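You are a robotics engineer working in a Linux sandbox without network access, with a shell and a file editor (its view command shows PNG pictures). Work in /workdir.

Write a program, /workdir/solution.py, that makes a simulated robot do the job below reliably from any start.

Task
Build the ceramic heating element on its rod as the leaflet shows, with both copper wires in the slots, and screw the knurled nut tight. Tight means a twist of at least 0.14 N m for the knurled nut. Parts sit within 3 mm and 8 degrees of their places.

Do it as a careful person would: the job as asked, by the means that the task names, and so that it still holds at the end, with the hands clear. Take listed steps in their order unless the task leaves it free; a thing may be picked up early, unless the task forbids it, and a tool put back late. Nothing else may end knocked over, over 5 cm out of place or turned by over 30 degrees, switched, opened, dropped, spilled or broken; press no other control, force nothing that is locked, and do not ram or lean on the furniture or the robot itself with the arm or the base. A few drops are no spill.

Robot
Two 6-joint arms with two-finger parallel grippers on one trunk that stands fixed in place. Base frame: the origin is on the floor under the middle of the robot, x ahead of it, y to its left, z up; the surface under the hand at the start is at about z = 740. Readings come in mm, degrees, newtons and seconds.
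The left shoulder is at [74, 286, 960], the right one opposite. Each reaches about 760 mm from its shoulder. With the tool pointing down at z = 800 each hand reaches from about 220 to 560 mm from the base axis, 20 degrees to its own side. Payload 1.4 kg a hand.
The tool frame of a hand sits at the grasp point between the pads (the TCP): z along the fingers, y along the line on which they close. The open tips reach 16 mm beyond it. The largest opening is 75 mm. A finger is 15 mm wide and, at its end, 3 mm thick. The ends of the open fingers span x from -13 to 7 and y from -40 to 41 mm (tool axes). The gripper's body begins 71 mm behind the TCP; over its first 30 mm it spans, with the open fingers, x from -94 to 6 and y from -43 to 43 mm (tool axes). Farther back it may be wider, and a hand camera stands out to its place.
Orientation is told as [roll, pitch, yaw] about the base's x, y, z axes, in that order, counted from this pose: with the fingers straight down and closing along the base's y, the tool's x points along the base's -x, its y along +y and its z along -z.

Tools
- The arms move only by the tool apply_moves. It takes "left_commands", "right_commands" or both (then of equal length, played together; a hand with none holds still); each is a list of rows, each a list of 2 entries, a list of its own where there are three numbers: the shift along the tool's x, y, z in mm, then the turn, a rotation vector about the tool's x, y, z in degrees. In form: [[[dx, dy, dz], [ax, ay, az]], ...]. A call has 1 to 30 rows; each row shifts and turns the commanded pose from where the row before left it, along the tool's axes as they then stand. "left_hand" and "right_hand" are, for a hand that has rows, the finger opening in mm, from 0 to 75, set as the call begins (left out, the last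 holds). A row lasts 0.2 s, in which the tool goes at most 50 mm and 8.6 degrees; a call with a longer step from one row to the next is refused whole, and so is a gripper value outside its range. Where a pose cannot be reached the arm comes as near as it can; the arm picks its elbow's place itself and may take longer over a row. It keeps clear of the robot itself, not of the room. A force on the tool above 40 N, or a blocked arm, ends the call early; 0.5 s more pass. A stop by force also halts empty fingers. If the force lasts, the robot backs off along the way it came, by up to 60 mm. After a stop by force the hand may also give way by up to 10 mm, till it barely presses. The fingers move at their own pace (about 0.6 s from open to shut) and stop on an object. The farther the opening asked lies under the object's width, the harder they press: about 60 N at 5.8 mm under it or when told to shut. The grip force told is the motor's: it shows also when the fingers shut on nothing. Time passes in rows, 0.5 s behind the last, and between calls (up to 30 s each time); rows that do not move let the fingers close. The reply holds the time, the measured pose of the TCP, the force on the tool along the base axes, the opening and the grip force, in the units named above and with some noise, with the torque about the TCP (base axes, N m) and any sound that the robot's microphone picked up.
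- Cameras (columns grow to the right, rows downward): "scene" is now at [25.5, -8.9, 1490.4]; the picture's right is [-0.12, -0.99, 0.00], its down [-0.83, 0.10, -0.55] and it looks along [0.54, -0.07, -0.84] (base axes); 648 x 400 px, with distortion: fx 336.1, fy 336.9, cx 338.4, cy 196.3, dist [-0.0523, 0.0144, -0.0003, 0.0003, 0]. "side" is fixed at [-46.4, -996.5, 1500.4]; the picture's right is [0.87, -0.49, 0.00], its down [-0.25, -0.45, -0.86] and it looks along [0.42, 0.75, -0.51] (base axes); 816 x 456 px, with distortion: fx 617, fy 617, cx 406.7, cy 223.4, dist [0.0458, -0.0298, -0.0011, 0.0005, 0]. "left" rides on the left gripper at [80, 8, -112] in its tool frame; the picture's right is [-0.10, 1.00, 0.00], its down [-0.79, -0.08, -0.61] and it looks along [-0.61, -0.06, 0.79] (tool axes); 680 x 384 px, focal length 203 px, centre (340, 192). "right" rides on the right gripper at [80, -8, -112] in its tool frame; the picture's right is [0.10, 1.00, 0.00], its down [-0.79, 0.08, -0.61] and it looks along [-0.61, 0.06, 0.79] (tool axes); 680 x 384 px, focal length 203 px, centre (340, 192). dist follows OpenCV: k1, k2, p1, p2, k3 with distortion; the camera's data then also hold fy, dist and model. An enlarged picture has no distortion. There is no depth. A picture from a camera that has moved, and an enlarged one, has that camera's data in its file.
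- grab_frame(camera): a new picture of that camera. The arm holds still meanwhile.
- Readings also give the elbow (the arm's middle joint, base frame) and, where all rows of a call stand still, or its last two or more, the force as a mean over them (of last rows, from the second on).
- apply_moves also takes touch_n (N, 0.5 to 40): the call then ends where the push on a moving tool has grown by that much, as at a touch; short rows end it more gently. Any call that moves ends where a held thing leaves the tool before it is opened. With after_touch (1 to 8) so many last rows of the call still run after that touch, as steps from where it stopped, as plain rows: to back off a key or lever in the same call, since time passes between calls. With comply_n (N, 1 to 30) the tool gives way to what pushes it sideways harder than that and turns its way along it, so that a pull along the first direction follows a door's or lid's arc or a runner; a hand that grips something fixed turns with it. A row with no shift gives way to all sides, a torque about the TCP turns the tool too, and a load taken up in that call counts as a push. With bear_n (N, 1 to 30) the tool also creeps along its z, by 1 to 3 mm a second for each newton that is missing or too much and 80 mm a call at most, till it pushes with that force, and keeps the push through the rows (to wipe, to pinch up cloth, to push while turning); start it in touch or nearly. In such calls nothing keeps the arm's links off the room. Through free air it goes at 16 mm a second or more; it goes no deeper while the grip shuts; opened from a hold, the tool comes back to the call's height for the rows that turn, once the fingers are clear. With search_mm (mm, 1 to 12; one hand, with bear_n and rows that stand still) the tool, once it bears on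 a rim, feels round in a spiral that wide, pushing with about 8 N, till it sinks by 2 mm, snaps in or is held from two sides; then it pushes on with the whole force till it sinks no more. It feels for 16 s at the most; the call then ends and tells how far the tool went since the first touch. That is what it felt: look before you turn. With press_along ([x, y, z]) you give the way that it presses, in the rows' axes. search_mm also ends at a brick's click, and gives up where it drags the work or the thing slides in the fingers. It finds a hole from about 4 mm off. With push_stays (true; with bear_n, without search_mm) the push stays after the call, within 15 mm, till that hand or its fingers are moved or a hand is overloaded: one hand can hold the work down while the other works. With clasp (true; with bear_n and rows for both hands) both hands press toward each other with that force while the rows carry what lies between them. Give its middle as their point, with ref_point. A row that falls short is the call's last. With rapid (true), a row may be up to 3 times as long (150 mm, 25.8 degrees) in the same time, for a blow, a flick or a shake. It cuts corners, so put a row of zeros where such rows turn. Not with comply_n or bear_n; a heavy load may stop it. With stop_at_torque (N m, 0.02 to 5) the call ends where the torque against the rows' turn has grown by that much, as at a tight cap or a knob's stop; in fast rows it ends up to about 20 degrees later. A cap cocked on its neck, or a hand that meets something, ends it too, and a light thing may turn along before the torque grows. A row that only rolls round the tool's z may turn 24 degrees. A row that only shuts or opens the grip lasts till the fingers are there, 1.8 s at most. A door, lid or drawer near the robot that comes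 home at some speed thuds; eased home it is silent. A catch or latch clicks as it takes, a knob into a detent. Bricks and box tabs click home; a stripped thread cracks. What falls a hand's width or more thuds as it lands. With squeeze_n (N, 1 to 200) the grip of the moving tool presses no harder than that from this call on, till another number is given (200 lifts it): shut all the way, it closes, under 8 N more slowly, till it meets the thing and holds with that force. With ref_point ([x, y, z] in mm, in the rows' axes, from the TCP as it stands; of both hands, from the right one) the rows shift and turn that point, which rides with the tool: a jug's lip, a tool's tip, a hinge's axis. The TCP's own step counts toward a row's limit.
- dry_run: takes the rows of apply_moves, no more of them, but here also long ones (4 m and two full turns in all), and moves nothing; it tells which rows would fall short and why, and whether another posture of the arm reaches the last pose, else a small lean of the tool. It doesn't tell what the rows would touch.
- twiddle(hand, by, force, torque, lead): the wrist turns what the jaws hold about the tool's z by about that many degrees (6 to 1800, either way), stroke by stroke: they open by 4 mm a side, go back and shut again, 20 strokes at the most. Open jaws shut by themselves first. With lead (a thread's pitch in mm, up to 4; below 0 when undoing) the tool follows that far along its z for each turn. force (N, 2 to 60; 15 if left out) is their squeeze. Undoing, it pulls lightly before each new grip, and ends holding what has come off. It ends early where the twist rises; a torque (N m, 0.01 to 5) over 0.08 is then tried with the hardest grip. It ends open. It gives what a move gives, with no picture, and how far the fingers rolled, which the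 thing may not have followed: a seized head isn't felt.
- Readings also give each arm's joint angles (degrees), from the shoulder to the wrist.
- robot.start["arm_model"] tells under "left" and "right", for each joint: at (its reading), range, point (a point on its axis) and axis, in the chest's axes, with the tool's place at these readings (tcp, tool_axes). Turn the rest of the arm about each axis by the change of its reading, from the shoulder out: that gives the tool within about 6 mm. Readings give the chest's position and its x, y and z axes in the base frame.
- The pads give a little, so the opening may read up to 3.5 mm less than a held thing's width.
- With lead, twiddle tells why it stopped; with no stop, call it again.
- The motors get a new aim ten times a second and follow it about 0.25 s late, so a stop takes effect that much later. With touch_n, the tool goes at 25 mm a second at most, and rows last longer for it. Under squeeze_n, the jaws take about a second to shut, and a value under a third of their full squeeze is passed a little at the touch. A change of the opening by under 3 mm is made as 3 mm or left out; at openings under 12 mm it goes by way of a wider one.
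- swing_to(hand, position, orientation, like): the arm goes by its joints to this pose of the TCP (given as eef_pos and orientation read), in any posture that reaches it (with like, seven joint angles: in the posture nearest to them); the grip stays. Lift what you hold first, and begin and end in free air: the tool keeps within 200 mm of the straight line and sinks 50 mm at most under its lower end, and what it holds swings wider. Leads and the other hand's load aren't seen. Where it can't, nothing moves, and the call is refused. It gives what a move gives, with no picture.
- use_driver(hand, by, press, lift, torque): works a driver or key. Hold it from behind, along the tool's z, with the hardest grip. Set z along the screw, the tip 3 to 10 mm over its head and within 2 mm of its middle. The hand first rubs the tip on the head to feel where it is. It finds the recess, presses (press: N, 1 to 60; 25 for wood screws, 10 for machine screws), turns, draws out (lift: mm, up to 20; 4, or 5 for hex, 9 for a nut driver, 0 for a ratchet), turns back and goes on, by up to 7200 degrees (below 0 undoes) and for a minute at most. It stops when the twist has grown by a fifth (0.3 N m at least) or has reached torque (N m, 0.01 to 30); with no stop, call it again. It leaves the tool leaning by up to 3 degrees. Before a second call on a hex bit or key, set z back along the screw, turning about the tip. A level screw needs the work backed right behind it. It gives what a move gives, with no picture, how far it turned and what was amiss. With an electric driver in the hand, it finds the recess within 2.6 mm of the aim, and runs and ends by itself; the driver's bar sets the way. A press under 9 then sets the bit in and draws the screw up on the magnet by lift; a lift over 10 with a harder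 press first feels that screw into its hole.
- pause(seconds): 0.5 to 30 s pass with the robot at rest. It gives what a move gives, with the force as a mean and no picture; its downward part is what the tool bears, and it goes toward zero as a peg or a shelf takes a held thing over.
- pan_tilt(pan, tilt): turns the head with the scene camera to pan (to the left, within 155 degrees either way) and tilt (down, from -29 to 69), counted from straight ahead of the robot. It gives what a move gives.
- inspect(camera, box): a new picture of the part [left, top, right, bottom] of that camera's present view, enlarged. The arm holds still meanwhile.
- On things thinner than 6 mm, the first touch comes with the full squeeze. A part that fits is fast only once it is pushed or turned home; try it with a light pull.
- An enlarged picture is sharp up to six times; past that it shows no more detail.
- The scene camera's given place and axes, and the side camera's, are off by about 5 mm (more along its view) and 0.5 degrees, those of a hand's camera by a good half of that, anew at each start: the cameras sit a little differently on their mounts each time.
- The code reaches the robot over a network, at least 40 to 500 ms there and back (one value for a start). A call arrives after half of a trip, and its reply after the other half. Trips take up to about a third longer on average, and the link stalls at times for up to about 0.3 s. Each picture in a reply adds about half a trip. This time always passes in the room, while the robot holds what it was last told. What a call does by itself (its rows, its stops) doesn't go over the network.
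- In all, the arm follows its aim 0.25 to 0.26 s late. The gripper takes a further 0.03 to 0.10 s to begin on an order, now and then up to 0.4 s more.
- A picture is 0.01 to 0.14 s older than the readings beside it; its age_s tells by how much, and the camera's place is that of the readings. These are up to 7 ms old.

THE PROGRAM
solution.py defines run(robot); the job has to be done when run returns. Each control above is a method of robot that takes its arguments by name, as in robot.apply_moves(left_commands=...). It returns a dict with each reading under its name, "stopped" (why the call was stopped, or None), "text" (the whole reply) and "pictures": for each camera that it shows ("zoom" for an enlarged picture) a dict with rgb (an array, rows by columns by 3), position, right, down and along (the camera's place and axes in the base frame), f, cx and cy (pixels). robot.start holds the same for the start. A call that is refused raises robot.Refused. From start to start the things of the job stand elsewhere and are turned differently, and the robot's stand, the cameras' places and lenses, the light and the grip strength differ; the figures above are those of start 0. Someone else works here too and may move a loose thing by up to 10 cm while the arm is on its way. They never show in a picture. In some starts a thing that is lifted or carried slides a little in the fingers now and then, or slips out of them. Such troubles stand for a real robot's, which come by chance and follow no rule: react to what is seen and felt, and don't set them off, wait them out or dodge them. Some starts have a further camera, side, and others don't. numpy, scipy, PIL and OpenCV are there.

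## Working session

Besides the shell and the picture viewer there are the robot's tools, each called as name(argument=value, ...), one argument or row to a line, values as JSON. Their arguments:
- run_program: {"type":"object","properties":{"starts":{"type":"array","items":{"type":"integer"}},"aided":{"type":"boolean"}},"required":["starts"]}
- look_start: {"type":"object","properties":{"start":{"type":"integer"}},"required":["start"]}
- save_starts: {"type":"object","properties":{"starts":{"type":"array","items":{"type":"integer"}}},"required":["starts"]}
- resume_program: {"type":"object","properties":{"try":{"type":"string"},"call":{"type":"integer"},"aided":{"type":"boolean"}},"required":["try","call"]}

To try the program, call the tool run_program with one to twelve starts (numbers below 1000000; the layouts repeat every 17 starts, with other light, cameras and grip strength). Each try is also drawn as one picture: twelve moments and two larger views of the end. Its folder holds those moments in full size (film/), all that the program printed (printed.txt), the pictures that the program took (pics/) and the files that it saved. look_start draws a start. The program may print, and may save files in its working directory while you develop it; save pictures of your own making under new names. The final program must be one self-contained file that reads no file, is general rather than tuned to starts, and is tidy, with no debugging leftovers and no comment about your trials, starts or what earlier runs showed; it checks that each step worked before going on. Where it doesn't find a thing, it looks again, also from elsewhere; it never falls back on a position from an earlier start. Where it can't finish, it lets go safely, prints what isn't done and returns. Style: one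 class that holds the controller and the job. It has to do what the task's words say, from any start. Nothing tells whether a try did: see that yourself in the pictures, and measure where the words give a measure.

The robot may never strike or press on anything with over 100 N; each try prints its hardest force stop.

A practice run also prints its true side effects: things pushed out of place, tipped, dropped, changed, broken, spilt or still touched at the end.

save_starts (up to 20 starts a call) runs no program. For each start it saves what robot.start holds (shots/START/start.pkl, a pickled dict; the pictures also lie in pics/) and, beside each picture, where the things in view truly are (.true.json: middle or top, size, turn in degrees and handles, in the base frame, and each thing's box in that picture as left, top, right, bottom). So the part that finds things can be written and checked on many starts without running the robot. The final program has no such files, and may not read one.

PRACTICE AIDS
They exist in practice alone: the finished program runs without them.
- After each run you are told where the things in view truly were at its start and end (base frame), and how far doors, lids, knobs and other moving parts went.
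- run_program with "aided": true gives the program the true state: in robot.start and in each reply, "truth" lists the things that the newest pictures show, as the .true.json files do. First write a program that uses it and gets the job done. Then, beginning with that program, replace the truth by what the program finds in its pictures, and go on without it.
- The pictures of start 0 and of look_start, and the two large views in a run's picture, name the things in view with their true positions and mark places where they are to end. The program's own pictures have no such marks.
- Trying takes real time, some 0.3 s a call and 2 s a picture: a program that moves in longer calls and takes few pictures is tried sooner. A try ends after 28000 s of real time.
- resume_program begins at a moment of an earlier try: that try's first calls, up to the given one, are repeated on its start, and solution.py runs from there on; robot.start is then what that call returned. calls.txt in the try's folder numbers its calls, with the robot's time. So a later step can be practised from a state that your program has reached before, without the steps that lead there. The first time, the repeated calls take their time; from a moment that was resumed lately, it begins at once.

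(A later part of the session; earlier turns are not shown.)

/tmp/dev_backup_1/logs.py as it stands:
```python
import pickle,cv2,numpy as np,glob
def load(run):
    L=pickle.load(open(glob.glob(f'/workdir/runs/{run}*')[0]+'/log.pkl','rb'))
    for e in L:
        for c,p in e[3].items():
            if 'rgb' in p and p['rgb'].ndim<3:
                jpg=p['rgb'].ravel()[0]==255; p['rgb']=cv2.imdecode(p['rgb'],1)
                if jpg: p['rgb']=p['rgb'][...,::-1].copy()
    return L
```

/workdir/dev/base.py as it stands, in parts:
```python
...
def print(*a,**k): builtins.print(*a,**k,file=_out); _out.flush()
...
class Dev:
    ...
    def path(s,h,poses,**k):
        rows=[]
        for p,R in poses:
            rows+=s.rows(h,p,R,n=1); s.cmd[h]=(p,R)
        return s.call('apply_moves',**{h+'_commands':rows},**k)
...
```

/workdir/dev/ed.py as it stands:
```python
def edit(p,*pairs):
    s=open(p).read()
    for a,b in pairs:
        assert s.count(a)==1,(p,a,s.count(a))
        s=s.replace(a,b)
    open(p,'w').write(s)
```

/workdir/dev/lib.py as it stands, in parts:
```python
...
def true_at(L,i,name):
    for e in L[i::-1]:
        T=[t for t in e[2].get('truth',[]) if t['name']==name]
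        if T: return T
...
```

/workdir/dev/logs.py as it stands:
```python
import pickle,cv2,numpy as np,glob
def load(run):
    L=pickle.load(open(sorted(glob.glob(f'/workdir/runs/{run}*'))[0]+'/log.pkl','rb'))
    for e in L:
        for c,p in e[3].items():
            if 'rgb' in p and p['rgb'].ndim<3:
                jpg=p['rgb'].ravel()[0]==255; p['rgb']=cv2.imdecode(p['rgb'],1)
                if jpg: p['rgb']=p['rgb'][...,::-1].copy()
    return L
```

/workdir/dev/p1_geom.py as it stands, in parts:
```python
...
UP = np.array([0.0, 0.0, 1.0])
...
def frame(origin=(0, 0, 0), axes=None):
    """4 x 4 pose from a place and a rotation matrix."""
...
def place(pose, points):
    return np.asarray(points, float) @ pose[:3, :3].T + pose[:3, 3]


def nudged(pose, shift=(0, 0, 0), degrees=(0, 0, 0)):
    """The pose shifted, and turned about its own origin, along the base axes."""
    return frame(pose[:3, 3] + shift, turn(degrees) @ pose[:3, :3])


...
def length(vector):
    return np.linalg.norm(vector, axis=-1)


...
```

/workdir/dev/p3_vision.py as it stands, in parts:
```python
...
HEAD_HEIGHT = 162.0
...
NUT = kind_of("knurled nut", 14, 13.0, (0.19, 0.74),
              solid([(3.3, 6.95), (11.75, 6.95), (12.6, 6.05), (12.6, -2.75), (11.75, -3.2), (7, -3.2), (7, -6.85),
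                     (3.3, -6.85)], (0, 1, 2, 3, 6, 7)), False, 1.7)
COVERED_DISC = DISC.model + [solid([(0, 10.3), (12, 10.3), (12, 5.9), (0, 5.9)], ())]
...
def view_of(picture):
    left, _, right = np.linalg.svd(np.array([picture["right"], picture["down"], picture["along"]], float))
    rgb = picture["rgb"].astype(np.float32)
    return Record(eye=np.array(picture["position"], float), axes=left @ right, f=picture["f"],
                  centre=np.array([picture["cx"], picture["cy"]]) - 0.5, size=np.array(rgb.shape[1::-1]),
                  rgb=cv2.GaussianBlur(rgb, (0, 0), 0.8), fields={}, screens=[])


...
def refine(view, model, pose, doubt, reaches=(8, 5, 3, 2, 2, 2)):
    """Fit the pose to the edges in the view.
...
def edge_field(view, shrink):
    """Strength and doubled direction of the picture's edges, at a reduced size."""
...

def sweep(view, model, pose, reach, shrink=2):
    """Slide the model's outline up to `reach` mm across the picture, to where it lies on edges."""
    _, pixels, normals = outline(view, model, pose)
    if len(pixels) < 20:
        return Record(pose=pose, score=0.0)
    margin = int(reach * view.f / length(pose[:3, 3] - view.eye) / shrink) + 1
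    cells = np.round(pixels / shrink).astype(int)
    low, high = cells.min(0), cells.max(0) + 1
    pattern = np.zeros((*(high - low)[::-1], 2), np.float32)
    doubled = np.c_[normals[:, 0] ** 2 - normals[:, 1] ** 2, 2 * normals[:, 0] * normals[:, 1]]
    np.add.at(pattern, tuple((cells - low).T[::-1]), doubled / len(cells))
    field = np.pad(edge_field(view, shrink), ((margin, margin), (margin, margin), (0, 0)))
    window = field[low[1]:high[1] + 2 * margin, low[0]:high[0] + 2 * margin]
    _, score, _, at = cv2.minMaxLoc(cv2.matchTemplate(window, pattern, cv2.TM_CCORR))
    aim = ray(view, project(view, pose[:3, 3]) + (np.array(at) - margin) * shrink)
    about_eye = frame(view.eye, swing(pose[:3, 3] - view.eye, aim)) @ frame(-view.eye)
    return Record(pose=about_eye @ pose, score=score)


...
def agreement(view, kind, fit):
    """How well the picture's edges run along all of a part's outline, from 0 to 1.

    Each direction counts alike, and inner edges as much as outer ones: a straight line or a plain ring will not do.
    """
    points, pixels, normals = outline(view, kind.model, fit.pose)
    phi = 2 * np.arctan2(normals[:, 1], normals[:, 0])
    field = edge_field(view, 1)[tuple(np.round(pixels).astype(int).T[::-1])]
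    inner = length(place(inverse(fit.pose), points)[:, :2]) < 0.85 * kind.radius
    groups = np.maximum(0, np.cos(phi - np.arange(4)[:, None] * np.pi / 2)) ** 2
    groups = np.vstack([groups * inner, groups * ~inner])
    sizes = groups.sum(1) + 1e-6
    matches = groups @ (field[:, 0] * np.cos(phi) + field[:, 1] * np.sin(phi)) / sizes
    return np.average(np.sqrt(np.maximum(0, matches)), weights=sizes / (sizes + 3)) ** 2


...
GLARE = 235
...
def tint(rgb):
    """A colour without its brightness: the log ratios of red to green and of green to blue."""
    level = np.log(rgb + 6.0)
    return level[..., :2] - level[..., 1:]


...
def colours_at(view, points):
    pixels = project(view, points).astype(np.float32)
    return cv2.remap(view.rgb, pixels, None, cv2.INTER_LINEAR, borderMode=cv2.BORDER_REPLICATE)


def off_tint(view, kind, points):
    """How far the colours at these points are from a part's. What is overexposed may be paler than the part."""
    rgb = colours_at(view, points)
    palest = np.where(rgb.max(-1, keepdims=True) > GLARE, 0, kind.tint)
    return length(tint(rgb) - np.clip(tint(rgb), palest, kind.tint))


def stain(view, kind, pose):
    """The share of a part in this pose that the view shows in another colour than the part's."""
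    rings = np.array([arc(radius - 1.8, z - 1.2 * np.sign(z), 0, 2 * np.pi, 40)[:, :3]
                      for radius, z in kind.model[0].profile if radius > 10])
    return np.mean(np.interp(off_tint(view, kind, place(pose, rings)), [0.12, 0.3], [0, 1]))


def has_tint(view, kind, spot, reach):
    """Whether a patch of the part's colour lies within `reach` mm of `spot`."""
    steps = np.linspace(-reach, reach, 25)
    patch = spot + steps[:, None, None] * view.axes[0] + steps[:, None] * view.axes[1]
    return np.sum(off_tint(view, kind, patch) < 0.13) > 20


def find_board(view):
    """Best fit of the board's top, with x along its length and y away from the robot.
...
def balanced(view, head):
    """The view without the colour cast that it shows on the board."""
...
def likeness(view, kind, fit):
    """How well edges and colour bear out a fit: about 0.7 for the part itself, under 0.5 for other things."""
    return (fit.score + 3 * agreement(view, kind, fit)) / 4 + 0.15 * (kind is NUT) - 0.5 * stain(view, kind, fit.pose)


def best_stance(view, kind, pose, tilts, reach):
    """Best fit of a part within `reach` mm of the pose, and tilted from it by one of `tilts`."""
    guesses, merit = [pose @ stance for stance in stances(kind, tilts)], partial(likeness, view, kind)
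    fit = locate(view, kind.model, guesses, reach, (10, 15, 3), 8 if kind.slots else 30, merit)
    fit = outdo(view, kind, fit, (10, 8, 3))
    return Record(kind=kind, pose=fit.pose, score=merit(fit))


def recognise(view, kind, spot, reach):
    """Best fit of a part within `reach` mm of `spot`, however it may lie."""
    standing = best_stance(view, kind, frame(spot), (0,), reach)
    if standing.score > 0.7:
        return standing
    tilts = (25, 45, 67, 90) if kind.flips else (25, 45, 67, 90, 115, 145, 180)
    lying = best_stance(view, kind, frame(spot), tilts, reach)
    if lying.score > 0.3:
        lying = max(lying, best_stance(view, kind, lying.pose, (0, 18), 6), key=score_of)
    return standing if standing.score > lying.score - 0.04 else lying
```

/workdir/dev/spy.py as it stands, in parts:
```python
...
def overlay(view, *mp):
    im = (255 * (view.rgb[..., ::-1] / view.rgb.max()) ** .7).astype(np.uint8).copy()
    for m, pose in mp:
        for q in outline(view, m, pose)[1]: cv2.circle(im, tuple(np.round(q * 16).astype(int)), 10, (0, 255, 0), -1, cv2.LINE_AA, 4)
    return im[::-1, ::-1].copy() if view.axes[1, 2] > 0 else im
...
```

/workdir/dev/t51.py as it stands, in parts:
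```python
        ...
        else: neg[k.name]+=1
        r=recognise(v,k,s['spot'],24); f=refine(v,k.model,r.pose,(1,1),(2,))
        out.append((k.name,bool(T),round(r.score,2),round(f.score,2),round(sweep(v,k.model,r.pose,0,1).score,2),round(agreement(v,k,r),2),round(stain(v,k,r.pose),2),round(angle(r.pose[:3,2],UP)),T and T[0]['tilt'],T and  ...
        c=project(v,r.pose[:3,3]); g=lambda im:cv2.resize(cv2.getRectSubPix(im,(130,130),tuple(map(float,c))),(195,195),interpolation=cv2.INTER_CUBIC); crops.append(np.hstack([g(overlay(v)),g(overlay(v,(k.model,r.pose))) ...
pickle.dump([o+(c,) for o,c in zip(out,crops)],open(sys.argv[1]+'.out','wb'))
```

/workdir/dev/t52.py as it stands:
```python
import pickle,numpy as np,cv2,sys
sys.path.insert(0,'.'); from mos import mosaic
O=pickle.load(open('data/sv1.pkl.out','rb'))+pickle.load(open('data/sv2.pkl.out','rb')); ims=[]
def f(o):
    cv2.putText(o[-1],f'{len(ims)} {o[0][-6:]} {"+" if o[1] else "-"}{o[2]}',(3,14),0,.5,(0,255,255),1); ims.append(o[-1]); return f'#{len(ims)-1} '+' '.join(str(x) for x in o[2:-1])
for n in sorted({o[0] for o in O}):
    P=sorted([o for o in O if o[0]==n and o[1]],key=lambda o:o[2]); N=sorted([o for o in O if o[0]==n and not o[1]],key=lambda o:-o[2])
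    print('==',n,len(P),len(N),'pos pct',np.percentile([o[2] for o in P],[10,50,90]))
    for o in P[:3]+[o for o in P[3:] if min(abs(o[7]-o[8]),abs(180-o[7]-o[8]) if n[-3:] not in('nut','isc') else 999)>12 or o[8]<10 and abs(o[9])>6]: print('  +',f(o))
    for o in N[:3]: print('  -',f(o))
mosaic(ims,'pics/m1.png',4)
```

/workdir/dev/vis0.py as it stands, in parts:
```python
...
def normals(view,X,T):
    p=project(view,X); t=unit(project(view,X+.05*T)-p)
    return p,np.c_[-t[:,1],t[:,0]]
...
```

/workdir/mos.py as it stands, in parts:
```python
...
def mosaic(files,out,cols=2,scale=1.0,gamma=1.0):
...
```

View /workdir/pics/m1.png

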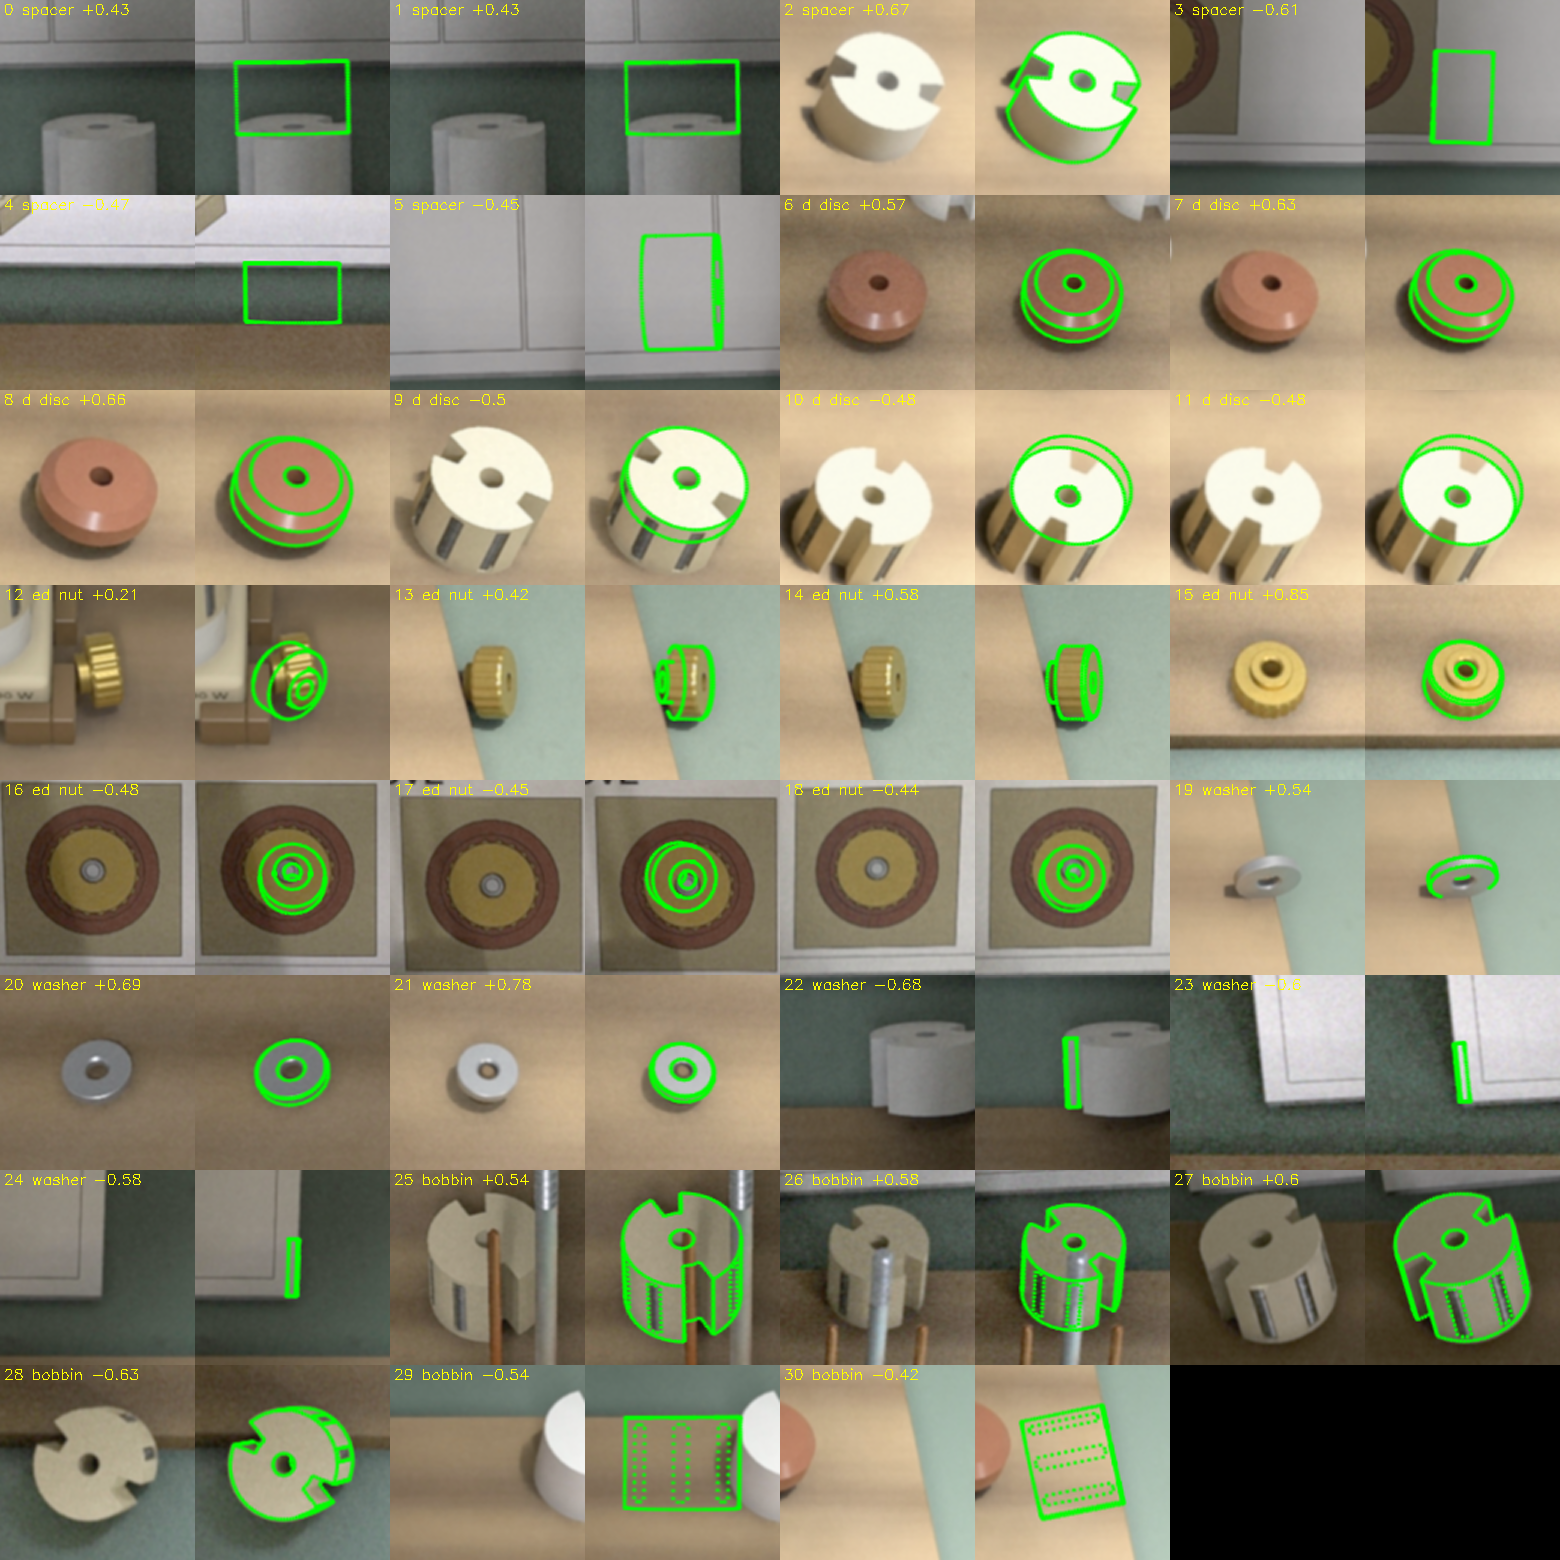

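```bash
cd /workdir && cat > dev/t53.py <<'E'
import sys; sys.path.insert(0,'dev')
from lib import *
import pickle
S=[s for f in ('sv1','sv2') for s in pickle.load(open(f'data/{f}.pkl','rb')) if any(t['name']=='knurled nut' and t['centre'][2]<780 for t in s['near'])]
pickle.dump(S,open('data/nuts.pkl','wb'))
ims=[]; seen=[]
for s in S:
    T=[t for t in s['near'] if t['name']=='knurled nut'][0]
    key=(s['run'],tuple(T['centre']))
    if key in seen: continue
    seen.append(key)
    p=dict(s['pic']); p['rgb']=cv2.imdecode(p['rgb'],1); v=balanced(view_of(p),s['head'])
    steps=np.linspace(-45,45,180); patch=s['spot']+steps[None,:,None]*v.axes[0]+steps[:,None,None]*v.axes[1]
    c=colours_at(v,patch); m=np.interp(off_tint(v,NUT,patch),[.12,.3],[255,0])
    ims.append(np.hstack([np.clip(c[...,::-1],0,255),np.dstack([m]*3)]).astype(np.uint8))
mosaic(ims,'pics/m1.png',4)
E
python3 dev/t53.py
```

```text
(no output)
```

View /workdir/pics/m1.png

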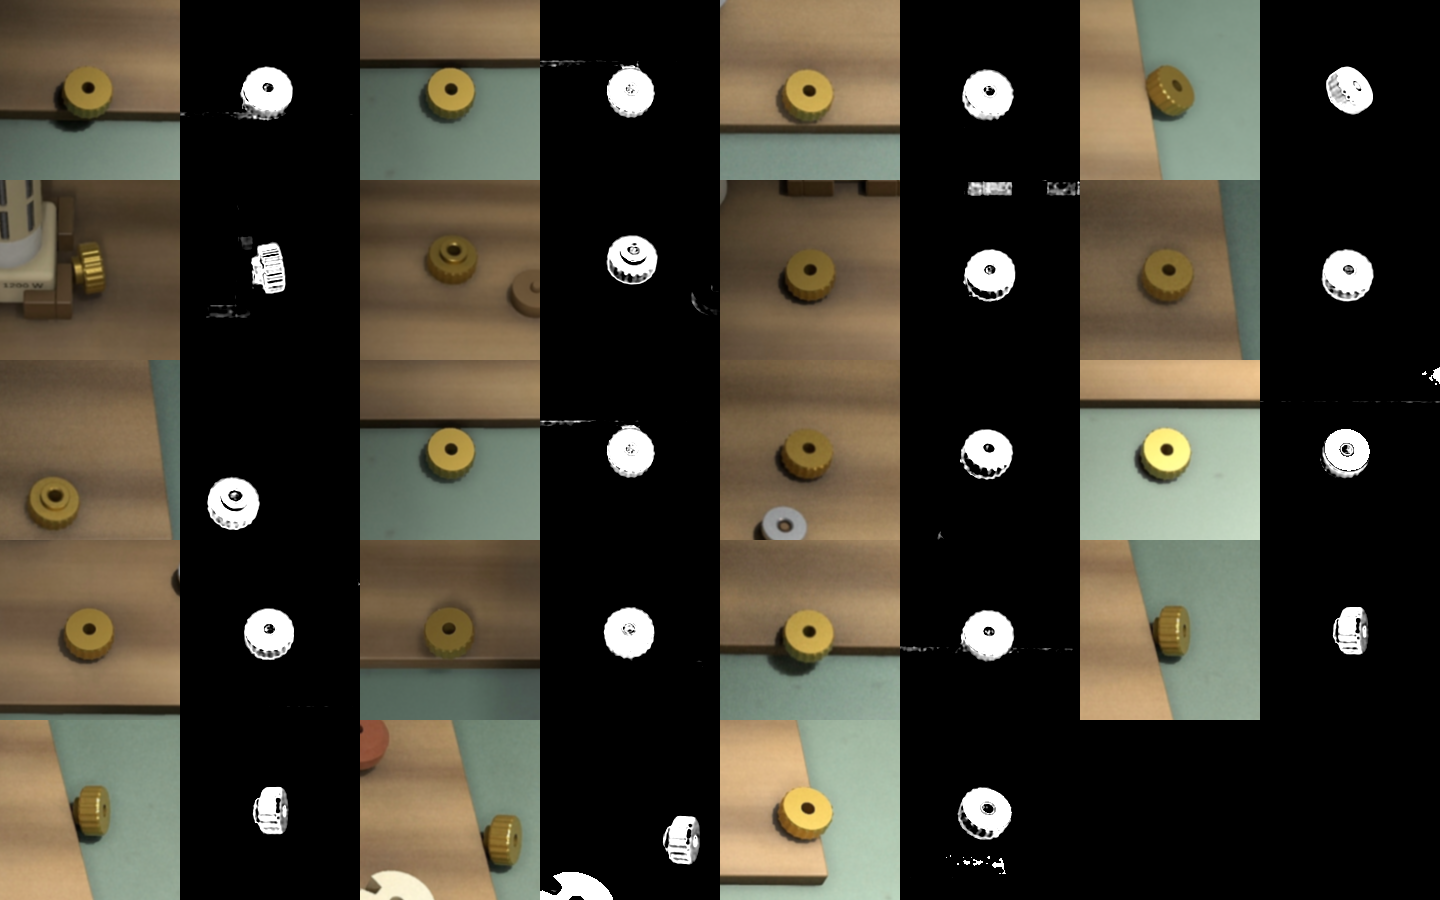

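```bash
cd /workdir && cat > /tmp/e.py <<'E'
import sys; sys.path.insert(0,'dev')
from ed import edit
edit('dev/p3_vision.py',
('''def off_tint(view, kind, points):
    """How far the colours at these points are from a part's. What is overexposed may be paler than the part."""
    rgb = colours_at(view, points)
    palest = np.where(rgb.max(-1, keepdims=True) > GLARE, 0, kind.tint)
    return length(tint(rgb) - np.clip(tint(rgb), palest, kind.tint))
''','''def off_tint(kind, rgb):
    """How far colours are from a part's, from 0 to 1. What is overexposed may be paler than the part."""
    palest = kind.tint * np.where(rgb.max(-1, keepdims=True) > GLARE, 0.6, 1)
    return np.interp(length(tint(rgb) - np.clip(tint(rgb), palest, kind.tint)), [0.12, 0.3], [0, 1])


def cut_out(view, kind):
    """The view with all painted over that does not have the part's colour, if that is a vivid one."""
    if length(kind.tint) < 0.5:
        return view
    cover = cv2.GaussianBlur(off_tint(kind, view.rgb).astype(np.float32), (0, 0), 1.2)[..., None]
    cover = np.clip(2.5 * cover - 1, 0, 1)
    return Record(**{**vars(view), "rgb": view.rgb * (1 - cover) + cover * np.float32([60, 90, 90]), "fields": {}})
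'''),
('''np.mean(np.interp(off_tint(view, kind, place(pose, rings)), [0.12, 0.3], [0, 1]))''','''off_tint(kind, colours_at(view, place(pose, rings))).mean()'''),
('''np.sum(off_tint(view, kind, patch) < 0.13)''','''np.sum(off_tint(kind, colours_at(view, patch)) < 0.06)'''),
('''weights=sizes / (sizes + 3)) ** 2''','''weights=0.08 + sizes / (sizes + 3)) ** 2'''),
('''    sizes = groups.sum(1) + 1e-6
''','''    sizes = groups.sum(1) + 0.1
'''),
('''    standing = best_stance(view, kind, frame(spot), (0,), reach)''','''    view = cut_out(view, kind)
    standing = best_stance(view, kind, frame(spot), (0,), reach)'''),
('(0, 1, 2, 3, 6, 7)','(0, 1, 2, 3, 5, 6, 7)'))
edit('dev/t51.py',("r=recognise(v,k,s['spot'],24); f=refine(v,","r=recognise(v,k,s['spot'],24); v0=v; v=cut_out(v,k); f=refine(v,"),("g(overlay(v,(k.model,r.pose)))]))","g(overlay(v0,(k.model,r.pose)))])); v=v0"),(">18:",">15:"))
E
python3 /tmp/e.py; (OMP_NUM_THREADS=1 python3 dev/t51.py data/sv1.pkl & OMP_NUM_THREADS=1 python3 dev/t51.py data/sv2.pkl; wait); python3 dev/t52.py
```

```text
== cold spacer 20 44 pos pct [0.642 0.765 0.832]
  + #0 0.38 0.68 0.54 0.28 0.0 47 35 -27 021_start16 8 ['acer']
  + #1 0.39 0.68 0.53 0.29 0.0 47 35 -27 025_start16 8 ['acer']
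  + #2 0.67 0.84 0.75 0.78 0.26 1 0 -1 026_start0 129 ['acer']
  - #3 0.55 0.68 0.57 0.51 0.0 88 [] [] 026_start9 147 []
  - #4 0.44 0.61 0.53 0.38 0.0 87 [] [] 025_start3 265 []
  - #5 0.43 0.67 0.67 0.38 0.05 49 [] [] 026_start14 10 []
== end disc 14 41 pos pct [0.625 0.69  0.71 ]
  + #6 0.59 0.63 0.66 0.62 0.07 3 0 False 026_start12 10 ['disc']
  + #7 0.61 0.53 0.7 0.67 0.05 4 0 False 026_start11 11 ['disc']
  + #8 0.66 0.6 0.77 0.73 0.06 3 0 False 026_start10 9 ['disc']
  - #9 0.35 0.49 0.41 0.38 0.11 142 [] [] 026_start7 231 ['acer', 'bbin', 'bbin', 'bbin']
  - #10 0.35 0.49 0.41 0.38 0.11 142 [] [] 026_start7 231 ['acer', 'bbin', 'bbin']
  - #11 0.34 0.52 0.44 0.28 0.0 110 [] [] 026_start14 12 []
== knurled nut 18 32 pos pct [0.315 0.815 0.873]
  + #12 0.25 0.48 0.32 0.28 0.45 147 90 False 026_start9 329 [' nut']
  + #13 0.28 0.5 0.3 0.22 0.32 68 62 False 025_start16 9 [' nut']
  + #14 0.33 0.54 0.34 0.21 0.22 66 62 False 021_start16 10 [' nut']
  + #15 0.83 0.63 0.78 0.73 0.05 7 180 False 026_start12 281 [' nut']
  - #16 0.45 0.32 0.32 0.3 0.01 145 [] [] 026_start14 290 []
  - #17 0.43 0.29 0.31 0.28 0.01 144 [] [] 026_start7 8 ['bbin']
  - #18 0.43 0.3 0.32 0.28 0.01 144 [] [] 026_start7 8 []
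== thick washer 16 80 pos pct [0.735 0.8   0.84 ]
  + #19 0.51 0.7 0.61 0.58 0.2 91 90 False 025_start3 266 ['sher']
  + #20 0.69 0.74 0.76 0.67 0.0 1 0 False 025_start16 382 ['sher']
  + #21 0.78 0.76 0.84 0.78 0.0 3 0 False 026_start12 7 ['sher']
  - #22 0.59 0.78 0.69 0.55 0.0 89 [] [] 021_start16 8 ['acer']
  - #23 0.54 0.74 0.67 0.51 0.0 86 [] [] 026_start13 82 []
  - #24 0.51 0.66 0.57 0.43 0.0 89 [] [] 026_start14 298 []
== wound bobbin 50 44 pos pct [0.667 0.73  0.78 ]
  + #25 0.57 0.8 0.69 0.57 0.11 0 0 0 026_start13 9 ['bbin']
  + #26 0.6 0.8 0.69 0.53 0.01 90 90 0 021_start16 134 ['bbin']
  + #27 0.62 0.58 0.66 0.65 0.03 2 0 -1 026_start14 13 ['bbin']
  - #28 0.63 0.57 0.69 0.68 0.03 29 [] [] 026_start11 10 []
  - #29 0.47 0.54 0.55 0.47 0.04 50 [] [] 025_start3 10 ['acer']
  - #30 0.4 0.49 0.45 0.46 0.14 70 [] [] 026_start3 14 []
```

View /workdir/pics/m1.png

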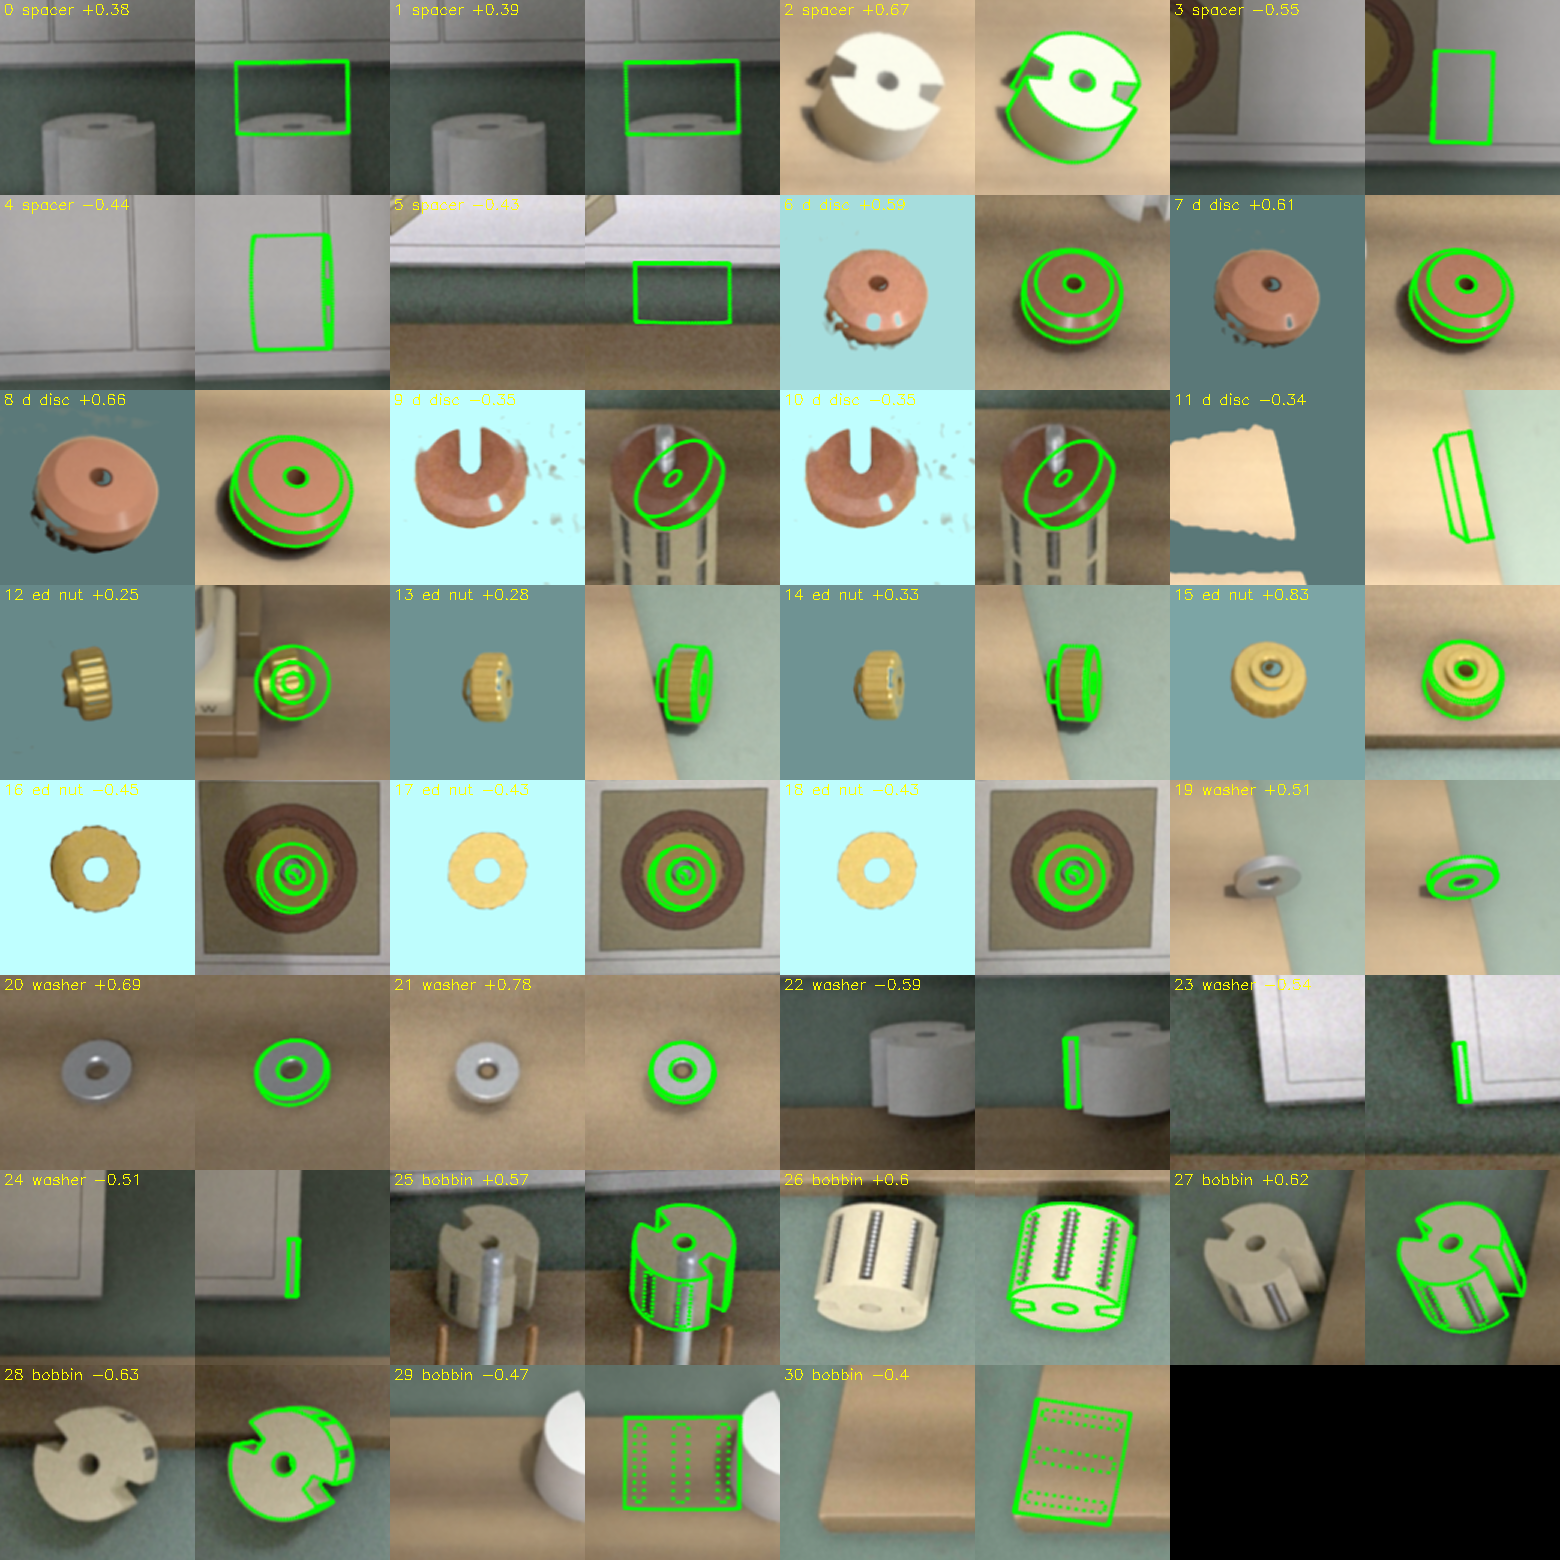

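```bash
cd /workdir && cat > /tmp/e.py <<'E'
import sys,re; sys.path.insert(0,'dev')
from ed import edit
s=open('dev/p3_vision.py').read()
old=s[s.index('def cut_out'):s.index('def stain')]
edit('dev/p3_vision.py',
(old,'''def cut_out(view, kind):
    """The view with only those edges that border on the part's colour."""
    near = cv2.dilate(cv2.blur(1 - off_tint(kind, view.rgb).astype(np.float32), (5, 5)), np.ones((13, 13)))
    fields = {shrink: edge_field(view, shrink) * (near[::shrink, ::shrink, None] > 0.5) for shrink in (1, 2)}
    return Record(**{**vars(view), "fields": fields})


'''),
('0, 2 * np.pi, 40)[:, :3]','0, 2 * np.pi, 100)[:, :3]'),
('off_tint(kind, colours_at(view, place(pose, rings))).mean()','off_tint(kind, cv2.blur(colours_at(view, place(pose, rings)), (5, 1))).mean()'),
(' + 0.15 * (kind is NUT)',''),
('''    if standing.score > 0.7:
        return standing
    tilts = (25, 45, 67, 90) if kind.flips else (25, 45, 67, 90, 115, 145, 180)
    lying = best_stance(view, kind, frame(spot), tilts, reach)
    if lying.score > 0.3:''','''    if standing.score > 0.66:
        return standing
    tilts = (25, 45, 67, 90) if kind.flips else (25, 45, 67, 90, 115, 145, 180)
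    lying = best_stance(view, kind, frame(spot), tilts, reach)
    if lying.score > 0.2:'''))
E
python3 /tmp/e.py; (OMP_NUM_THREADS=1 python3 dev/t51.py data/sv1.pkl & OMP_NUM_THREADS=1 python3 dev/t51.py data/sv2.pkl; wait); python3 dev/t52.py; python3 -c "
import cv2; im=cv2.imread('pics/m1.png'); cv2.imwrite('pics/m2.png',im[585:975])"
```

```text
== cold spacer 20 44 pos pct [0.597 0.77  0.841]
  + #0 0.38 0.68 0.54 0.28 0.0 47 35 -27 021_start16 8 ['acer']
  + #1 0.39 0.68 0.53 0.29 0.0 47 35 -27 025_start16 8 ['acer']
  + #2 0.62 0.84 0.66 0.71 0.24 1 0 -1 026_start0 129 ['acer']
  - #3 0.57 0.66 0.57 0.54 0.0 87 [] [] 026_start15 8 []
  - #4 0.55 0.68 0.57 0.51 0.0 88 [] [] 026_start9 147 []
  - #5 0.44 0.61 0.53 0.38 0.0 87 [] [] 025_start3 265 []
== end disc 14 41 pos pct [0.639 0.695 0.71 ]
  + #6 0.57 0.72 0.59 0.55 0.06 1 0 False 026_start12 10 ['disc']
  + #7 0.63 0.67 0.69 0.65 0.05 2 0 False 026_start11 11 ['disc']
  + #8 0.66 0.69 0.7 0.67 0.02 2 0 False 025_start6 11 ['disc']
  - #9 0.33 0.42 0.34 0.36 0.1 138 [] [] 026_start7 231 ['acer', 'bbin', 'bbin', 'bbin']
  - #10 0.31 0.43 0.35 0.32 0.08 142 [] [] 026_start7 231 ['acer', 'bbin', 'bbin']
  - #11 0.28 0.37 0.37 0.38 0.19 139 [] [] 026_start9 327 ['acer', 'bbin', 'bbin', 'bbin']
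== knurled nut 18 32 pos pct [0.434 0.685 0.72 ]
  + #12 0.13 0.52 0.36 0.24 0.34 97 90 False 026_start9 329 [' nut']
  + #13 0.42 0.74 0.5 0.42 0.16 63 62 False 025_start16 9 [' nut']
  + #14 0.44 0.75 0.5 0.44 0.14 63 62 False 021_start16 10 [' nut']
  + #15 0.7 0.58 0.8 0.76 0.04 7 180 False 026_start12 281 [' nut']
  - #16 0.31 0.36 0.32 0.29 0.01 139 [] [] 026_start13 192 []
  - #17 0.3 0.31 0.33 0.32 0.05 156 [] [] 026_start7 106 []
  - #18 0.29 0.32 0.33 0.33 0.06 145 [] [] 026_start7 8 ['bbin']
== thick washer 16 80 pos pct [0.735 0.8   0.84 ]
  + #19 0.47 0.7 0.55 0.52 0.19 91 90 False 025_start3 266 ['sher']
  + #20 0.69 0.74 0.76 0.67 0.0 1 0 False 025_start16 382 ['sher']
  + #21 0.78 0.76 0.84 0.78 0.0 3 0 False 026_start12 7 ['sher']
  - #22 0.59 0.78 0.69 0.55 0.0 89 [] [] 021_start16 8 ['acer']
  - #23 0.54 0.74 0.67 0.51 0.0 86 [] [] 026_start13 82 []
  - #24 0.51 0.66 0.57 0.43 0.0 89 [] [] 026_start14 298 []
== wound bobbin 50 44 pos pct [0.659 0.745 0.781]
  + #25 0.58 0.8 0.69 0.57 0.09 0 0 0 026_start13 9 ['bbin']
  + #26 0.6 0.8 0.69 0.53 0.0 90 90 0 021_start16 134 ['bbin']
  + #27 0.63 0.58 0.66 0.65 0.01 2 0 -1 026_start14 13 ['bbin']
  - #28 0.64 0.57 0.69 0.68 0.01 29 [] [] 026_start11 10 []
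  - #29 0.47 0.54 0.55 0.47 0.04 50 [] [] 025_start3 10 ['acer']
  - #30 0.41 0.64 0.58 0.58 0.38 0 [] [] 026_start14 11 ['acer']
```

View /workdir/pics/m2.png

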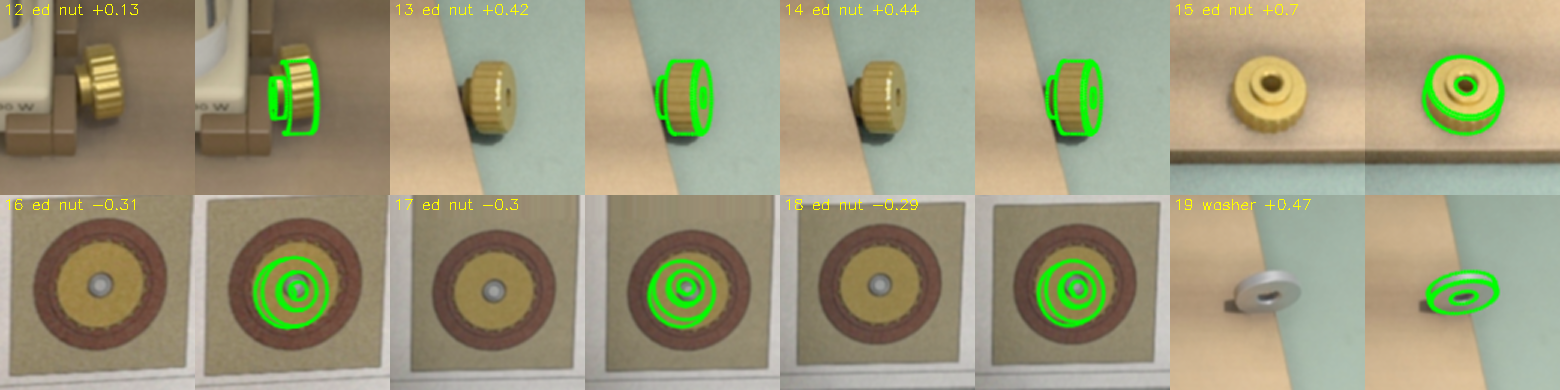

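```bash
cd /workdir && cat > /tmp/e.py <<'E'
import sys,re; sys.path.insert(0,'dev')
from ed import edit
s=open('dev/p3_vision.py').read()
old=s[s.index('def cut_out'):s.index('def stain')]
edit('dev/p3_vision.py',
(old,'''def cut_out(view, kind):
    """The view with a third layer in its edge fields, which keeps a swept outline on the part's colour."""
    astray = cv2.erode(cv2.blur(off_tint(kind, view.rgb).astype(np.float32), (3, 3)), np.ones((7, 7)))
    fields = {shrink: np.dstack([edge_field(view, shrink), -astray[::shrink, ::shrink]]) for shrink in (1, 2)}
    return Record(**{**vars(view), "fields": fields})


'''),
('''    pattern = np.zeros((*(high - low)[::-1], 2), np.float32)
    doubled = np.c_[normals[:, 0] ** 2 - normals[:, 1] ** 2, 2 * normals[:, 0] * normals[:, 1]]
    np.add.at(pattern, tuple((cells - low).T[::-1]), doubled / len(cells))
    field = np.pad(edge_field(view, shrink), ((margin, margin), (margin, margin), (0, 0)))
''','''    field = np.pad(edge_field(view, shrink), ((margin, margin), (margin, margin), (0, 0)))
    pattern = np.zeros((*(high - low)[::-1], field.shape[2]), np.float32)
    layers = np.c_[doubled(normals), np.ones(len(cells))][:, :field.shape[2]]
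    np.add.at(pattern, tuple((cells - low).T[::-1]), layers / len(cells))
'''),
('''def sweep(view''','''def doubled(normals):
    """Directions at twice the angle, so that opposite ones become the same."""
    return np.c_[normals[:, 0] ** 2 - normals[:, 1] ** 2, 2 * normals[:, 0] * normals[:, 1]]


def sweep(view'''),
('''    phi = 2 * np.arctan2(normals[:, 1], normals[:, 0])
    field = edge_field(view, 1)[tuple(np.round(pixels).astype(int).T[::-1])]
''','''    field = edge_field(view, 1)[tuple(np.round(pixels).astype(int).T[::-1])][:, :2]
'''),
('''np.maximum(0, np.cos(phi - np.arange(4)[:, None] * np.pi / 2)) ** 2''','''np.maximum(0, np.vstack([doubled(normals).T, -doubled(normals).T])) ** 2'''),
('''groups @ (field[:, 0] * np.cos(phi) + field[:, 1] * np.sin(phi)) / sizes''','''groups @ (field * doubled(normals)).sum(1) / sizes'''))
E
python3 /tmp/e.py; (OMP_NUM_THREADS=1 python3 dev/t51.py data/sv1.pkl & OMP_NUM_THREADS=1 python3 dev/t51.py data/sv2.pkl; wait); python3 dev/t52.py | cut -c1-90; python3 -c "
import cv2; im=cv2.imread('pics/m1.png'); cv2.imwrite('pics/m2.png',im[585:780])
import sys; sys.path.insert(0,'dev')
from lib import *
L=load('026_start9'); print(true_at(L,20,'element head'))
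v=view_of(L[52][3]['zoom']); head=nudged(find_board(view_of(L[5][3]['zoom'])).pose,UP*HEAD_HEIGHT); ims=[]
for z in (10,26):
    g=np.mgrid[60:-60:-.25,-60:60:.25]; P=np.dstack([g[1],g[0],0*g[0]+z-HEAD_HEIGHT]); im=np.clip(colours_at(v,place(head,P))*1.3,0,255).astype(np.uint8)[...,::-1].copy(); im[::40,::2]=(0,255,0); im[::2,::40]=(0,255,0); ims.append(im)
mosaic(ims,'pics/m3.png',2)
"
```

```text
== cold spacer 20 44 pos pct [0.672 0.77  0.841]
  + #0 0.59 0.75 0.71 0.54 0.0 36 35 1 021_start16 8 ['acer']
  + #1 0.6 0.76 0.7 0.55 0.0 36 35 1 025_start16 8 ['acer']
  + #2 0.68 0.84 0.58 0.78 0.24 1 0 -1 026_start0 129 ['acer']
  - #3 0.57 0.66 0.57 0.54 0.0 87 [] [] 026_start15 8 []
  - #4 0.55 0.68 0.57 0.51 0.0 88 [] [] 026_start9 147 []
  - #5 0.48 0.6 0.54 0.43 0.0 92 [] [] 026_start10 249 []
== end disc 14 41 pos pct [0.639 0.695 0.71 ]
  + #6 0.57 0.72 0.58 0.55 0.06 1 0 False 026_start12 10 ['disc']
  + #7 0.63 0.67 0.68 0.65 0.05 2 0 False 026_start11 11 ['disc']
  + #8 0.66 0.69 0.7 0.67 0.02 2 0 False 025_start6 11 ['disc']
  - #9 0.33 0.42 0.31 0.36 0.1 138 [] [] 026_start7 231 ['acer', 'bbin', 'bbin', 'bbin']
  - #10 0.31 0.43 0.32 0.32 0.08 142 [] [] 026_start7 231 ['acer', 'bbin', 'bbin']
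  - #11 0.29 0.36 0.33 0.37 0.17 135 [] [] 026_start9 327 ['acer', 'bbin', 'bbin', 'bbin']
== knurled nut 18 32 pos pct [0.454 0.685 0.72 ]
  + #12 0.42 0.74 0.38 0.42 0.16 63 62 False 025_start16 9 [' nut']
  + #13 0.44 0.75 0.37 0.44 0.14 63 62 False 021_start16 10 [' nut']
  + #14 0.46 0.63 0.41 0.42 0.03 86 90 False 026_start9 329 [' nut']
  + #15 0.7 0.58 0.79 0.76 0.04 7 180 False 026_start12 281 [' nut']
  - #16 0.3 0.31 0.28 0.32 0.05 156 [] [] 026_start7 106 []
  - #17 0.29 0.32 0.27 0.31 0.04 140 [] [] 026_start7 8 ['bbin']
  - #18 0.29 0.32 0.27 0.31 0.04 142 [] [] 026_start7 8 []
== thick washer 16 80 pos pct [0.735 0.8   0.84 ]
  + #19 0.51 0.7 0.43 0.58 0.19 91 90 False 025_start3 266 ['sher']
  + #20 0.69 0.74 0.76 0.67 0.0 1 0 False 025_start16 382 ['sher']
  + #21 0.78 0.76 0.84 0.78 0.0 3 0 False 026_start12 7 ['sher']
  - #22 0.59 0.78 0.69 0.55 0.0 89 [] [] 021_start16 8 ['acer']
  - #23 0.56 0.74 0.67 0.53 0.0 86 [] [] 026_start13 78 []
  - #24 0.53 0.69 0.6 0.48 0.0 81 [] [] 026_start12 11 []
== wound bobbin 50 44 pos pct [0.668 0.745 0.781]
  + #25 0.58 0.8 0.67 0.57 0.09 0 0 0 026_start13 9 ['bbin']
  + #26 0.6 0.8 0.69 0.53 0.0 90 90 0 021_start16 134 ['bbin']
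  + #27 0.63 0.58 0.66 0.65 0.01 2 0 -1 026_start14 13 ['bbin']
  - #28 0.64 0.57 0.69 0.68 0.01 29 [] [] 026_start11 10 []
  - #29 0.47 0.53 0.52 0.48 0.04 50 [] [] 025_start3 10 ['acer']
  - #30 0.41 0.64 0.4 0.58 0.38 0 [] [] 026_start14 11 ['acer']
[{'name': 'element head', 'centre': [520.0, 50.0, 833.0], 'size': [48.0, 48.0, 162.0], 'yaw': -90.0, 'tilt': 0, 'foot_top_z': [752.0, 914.0]}]
```

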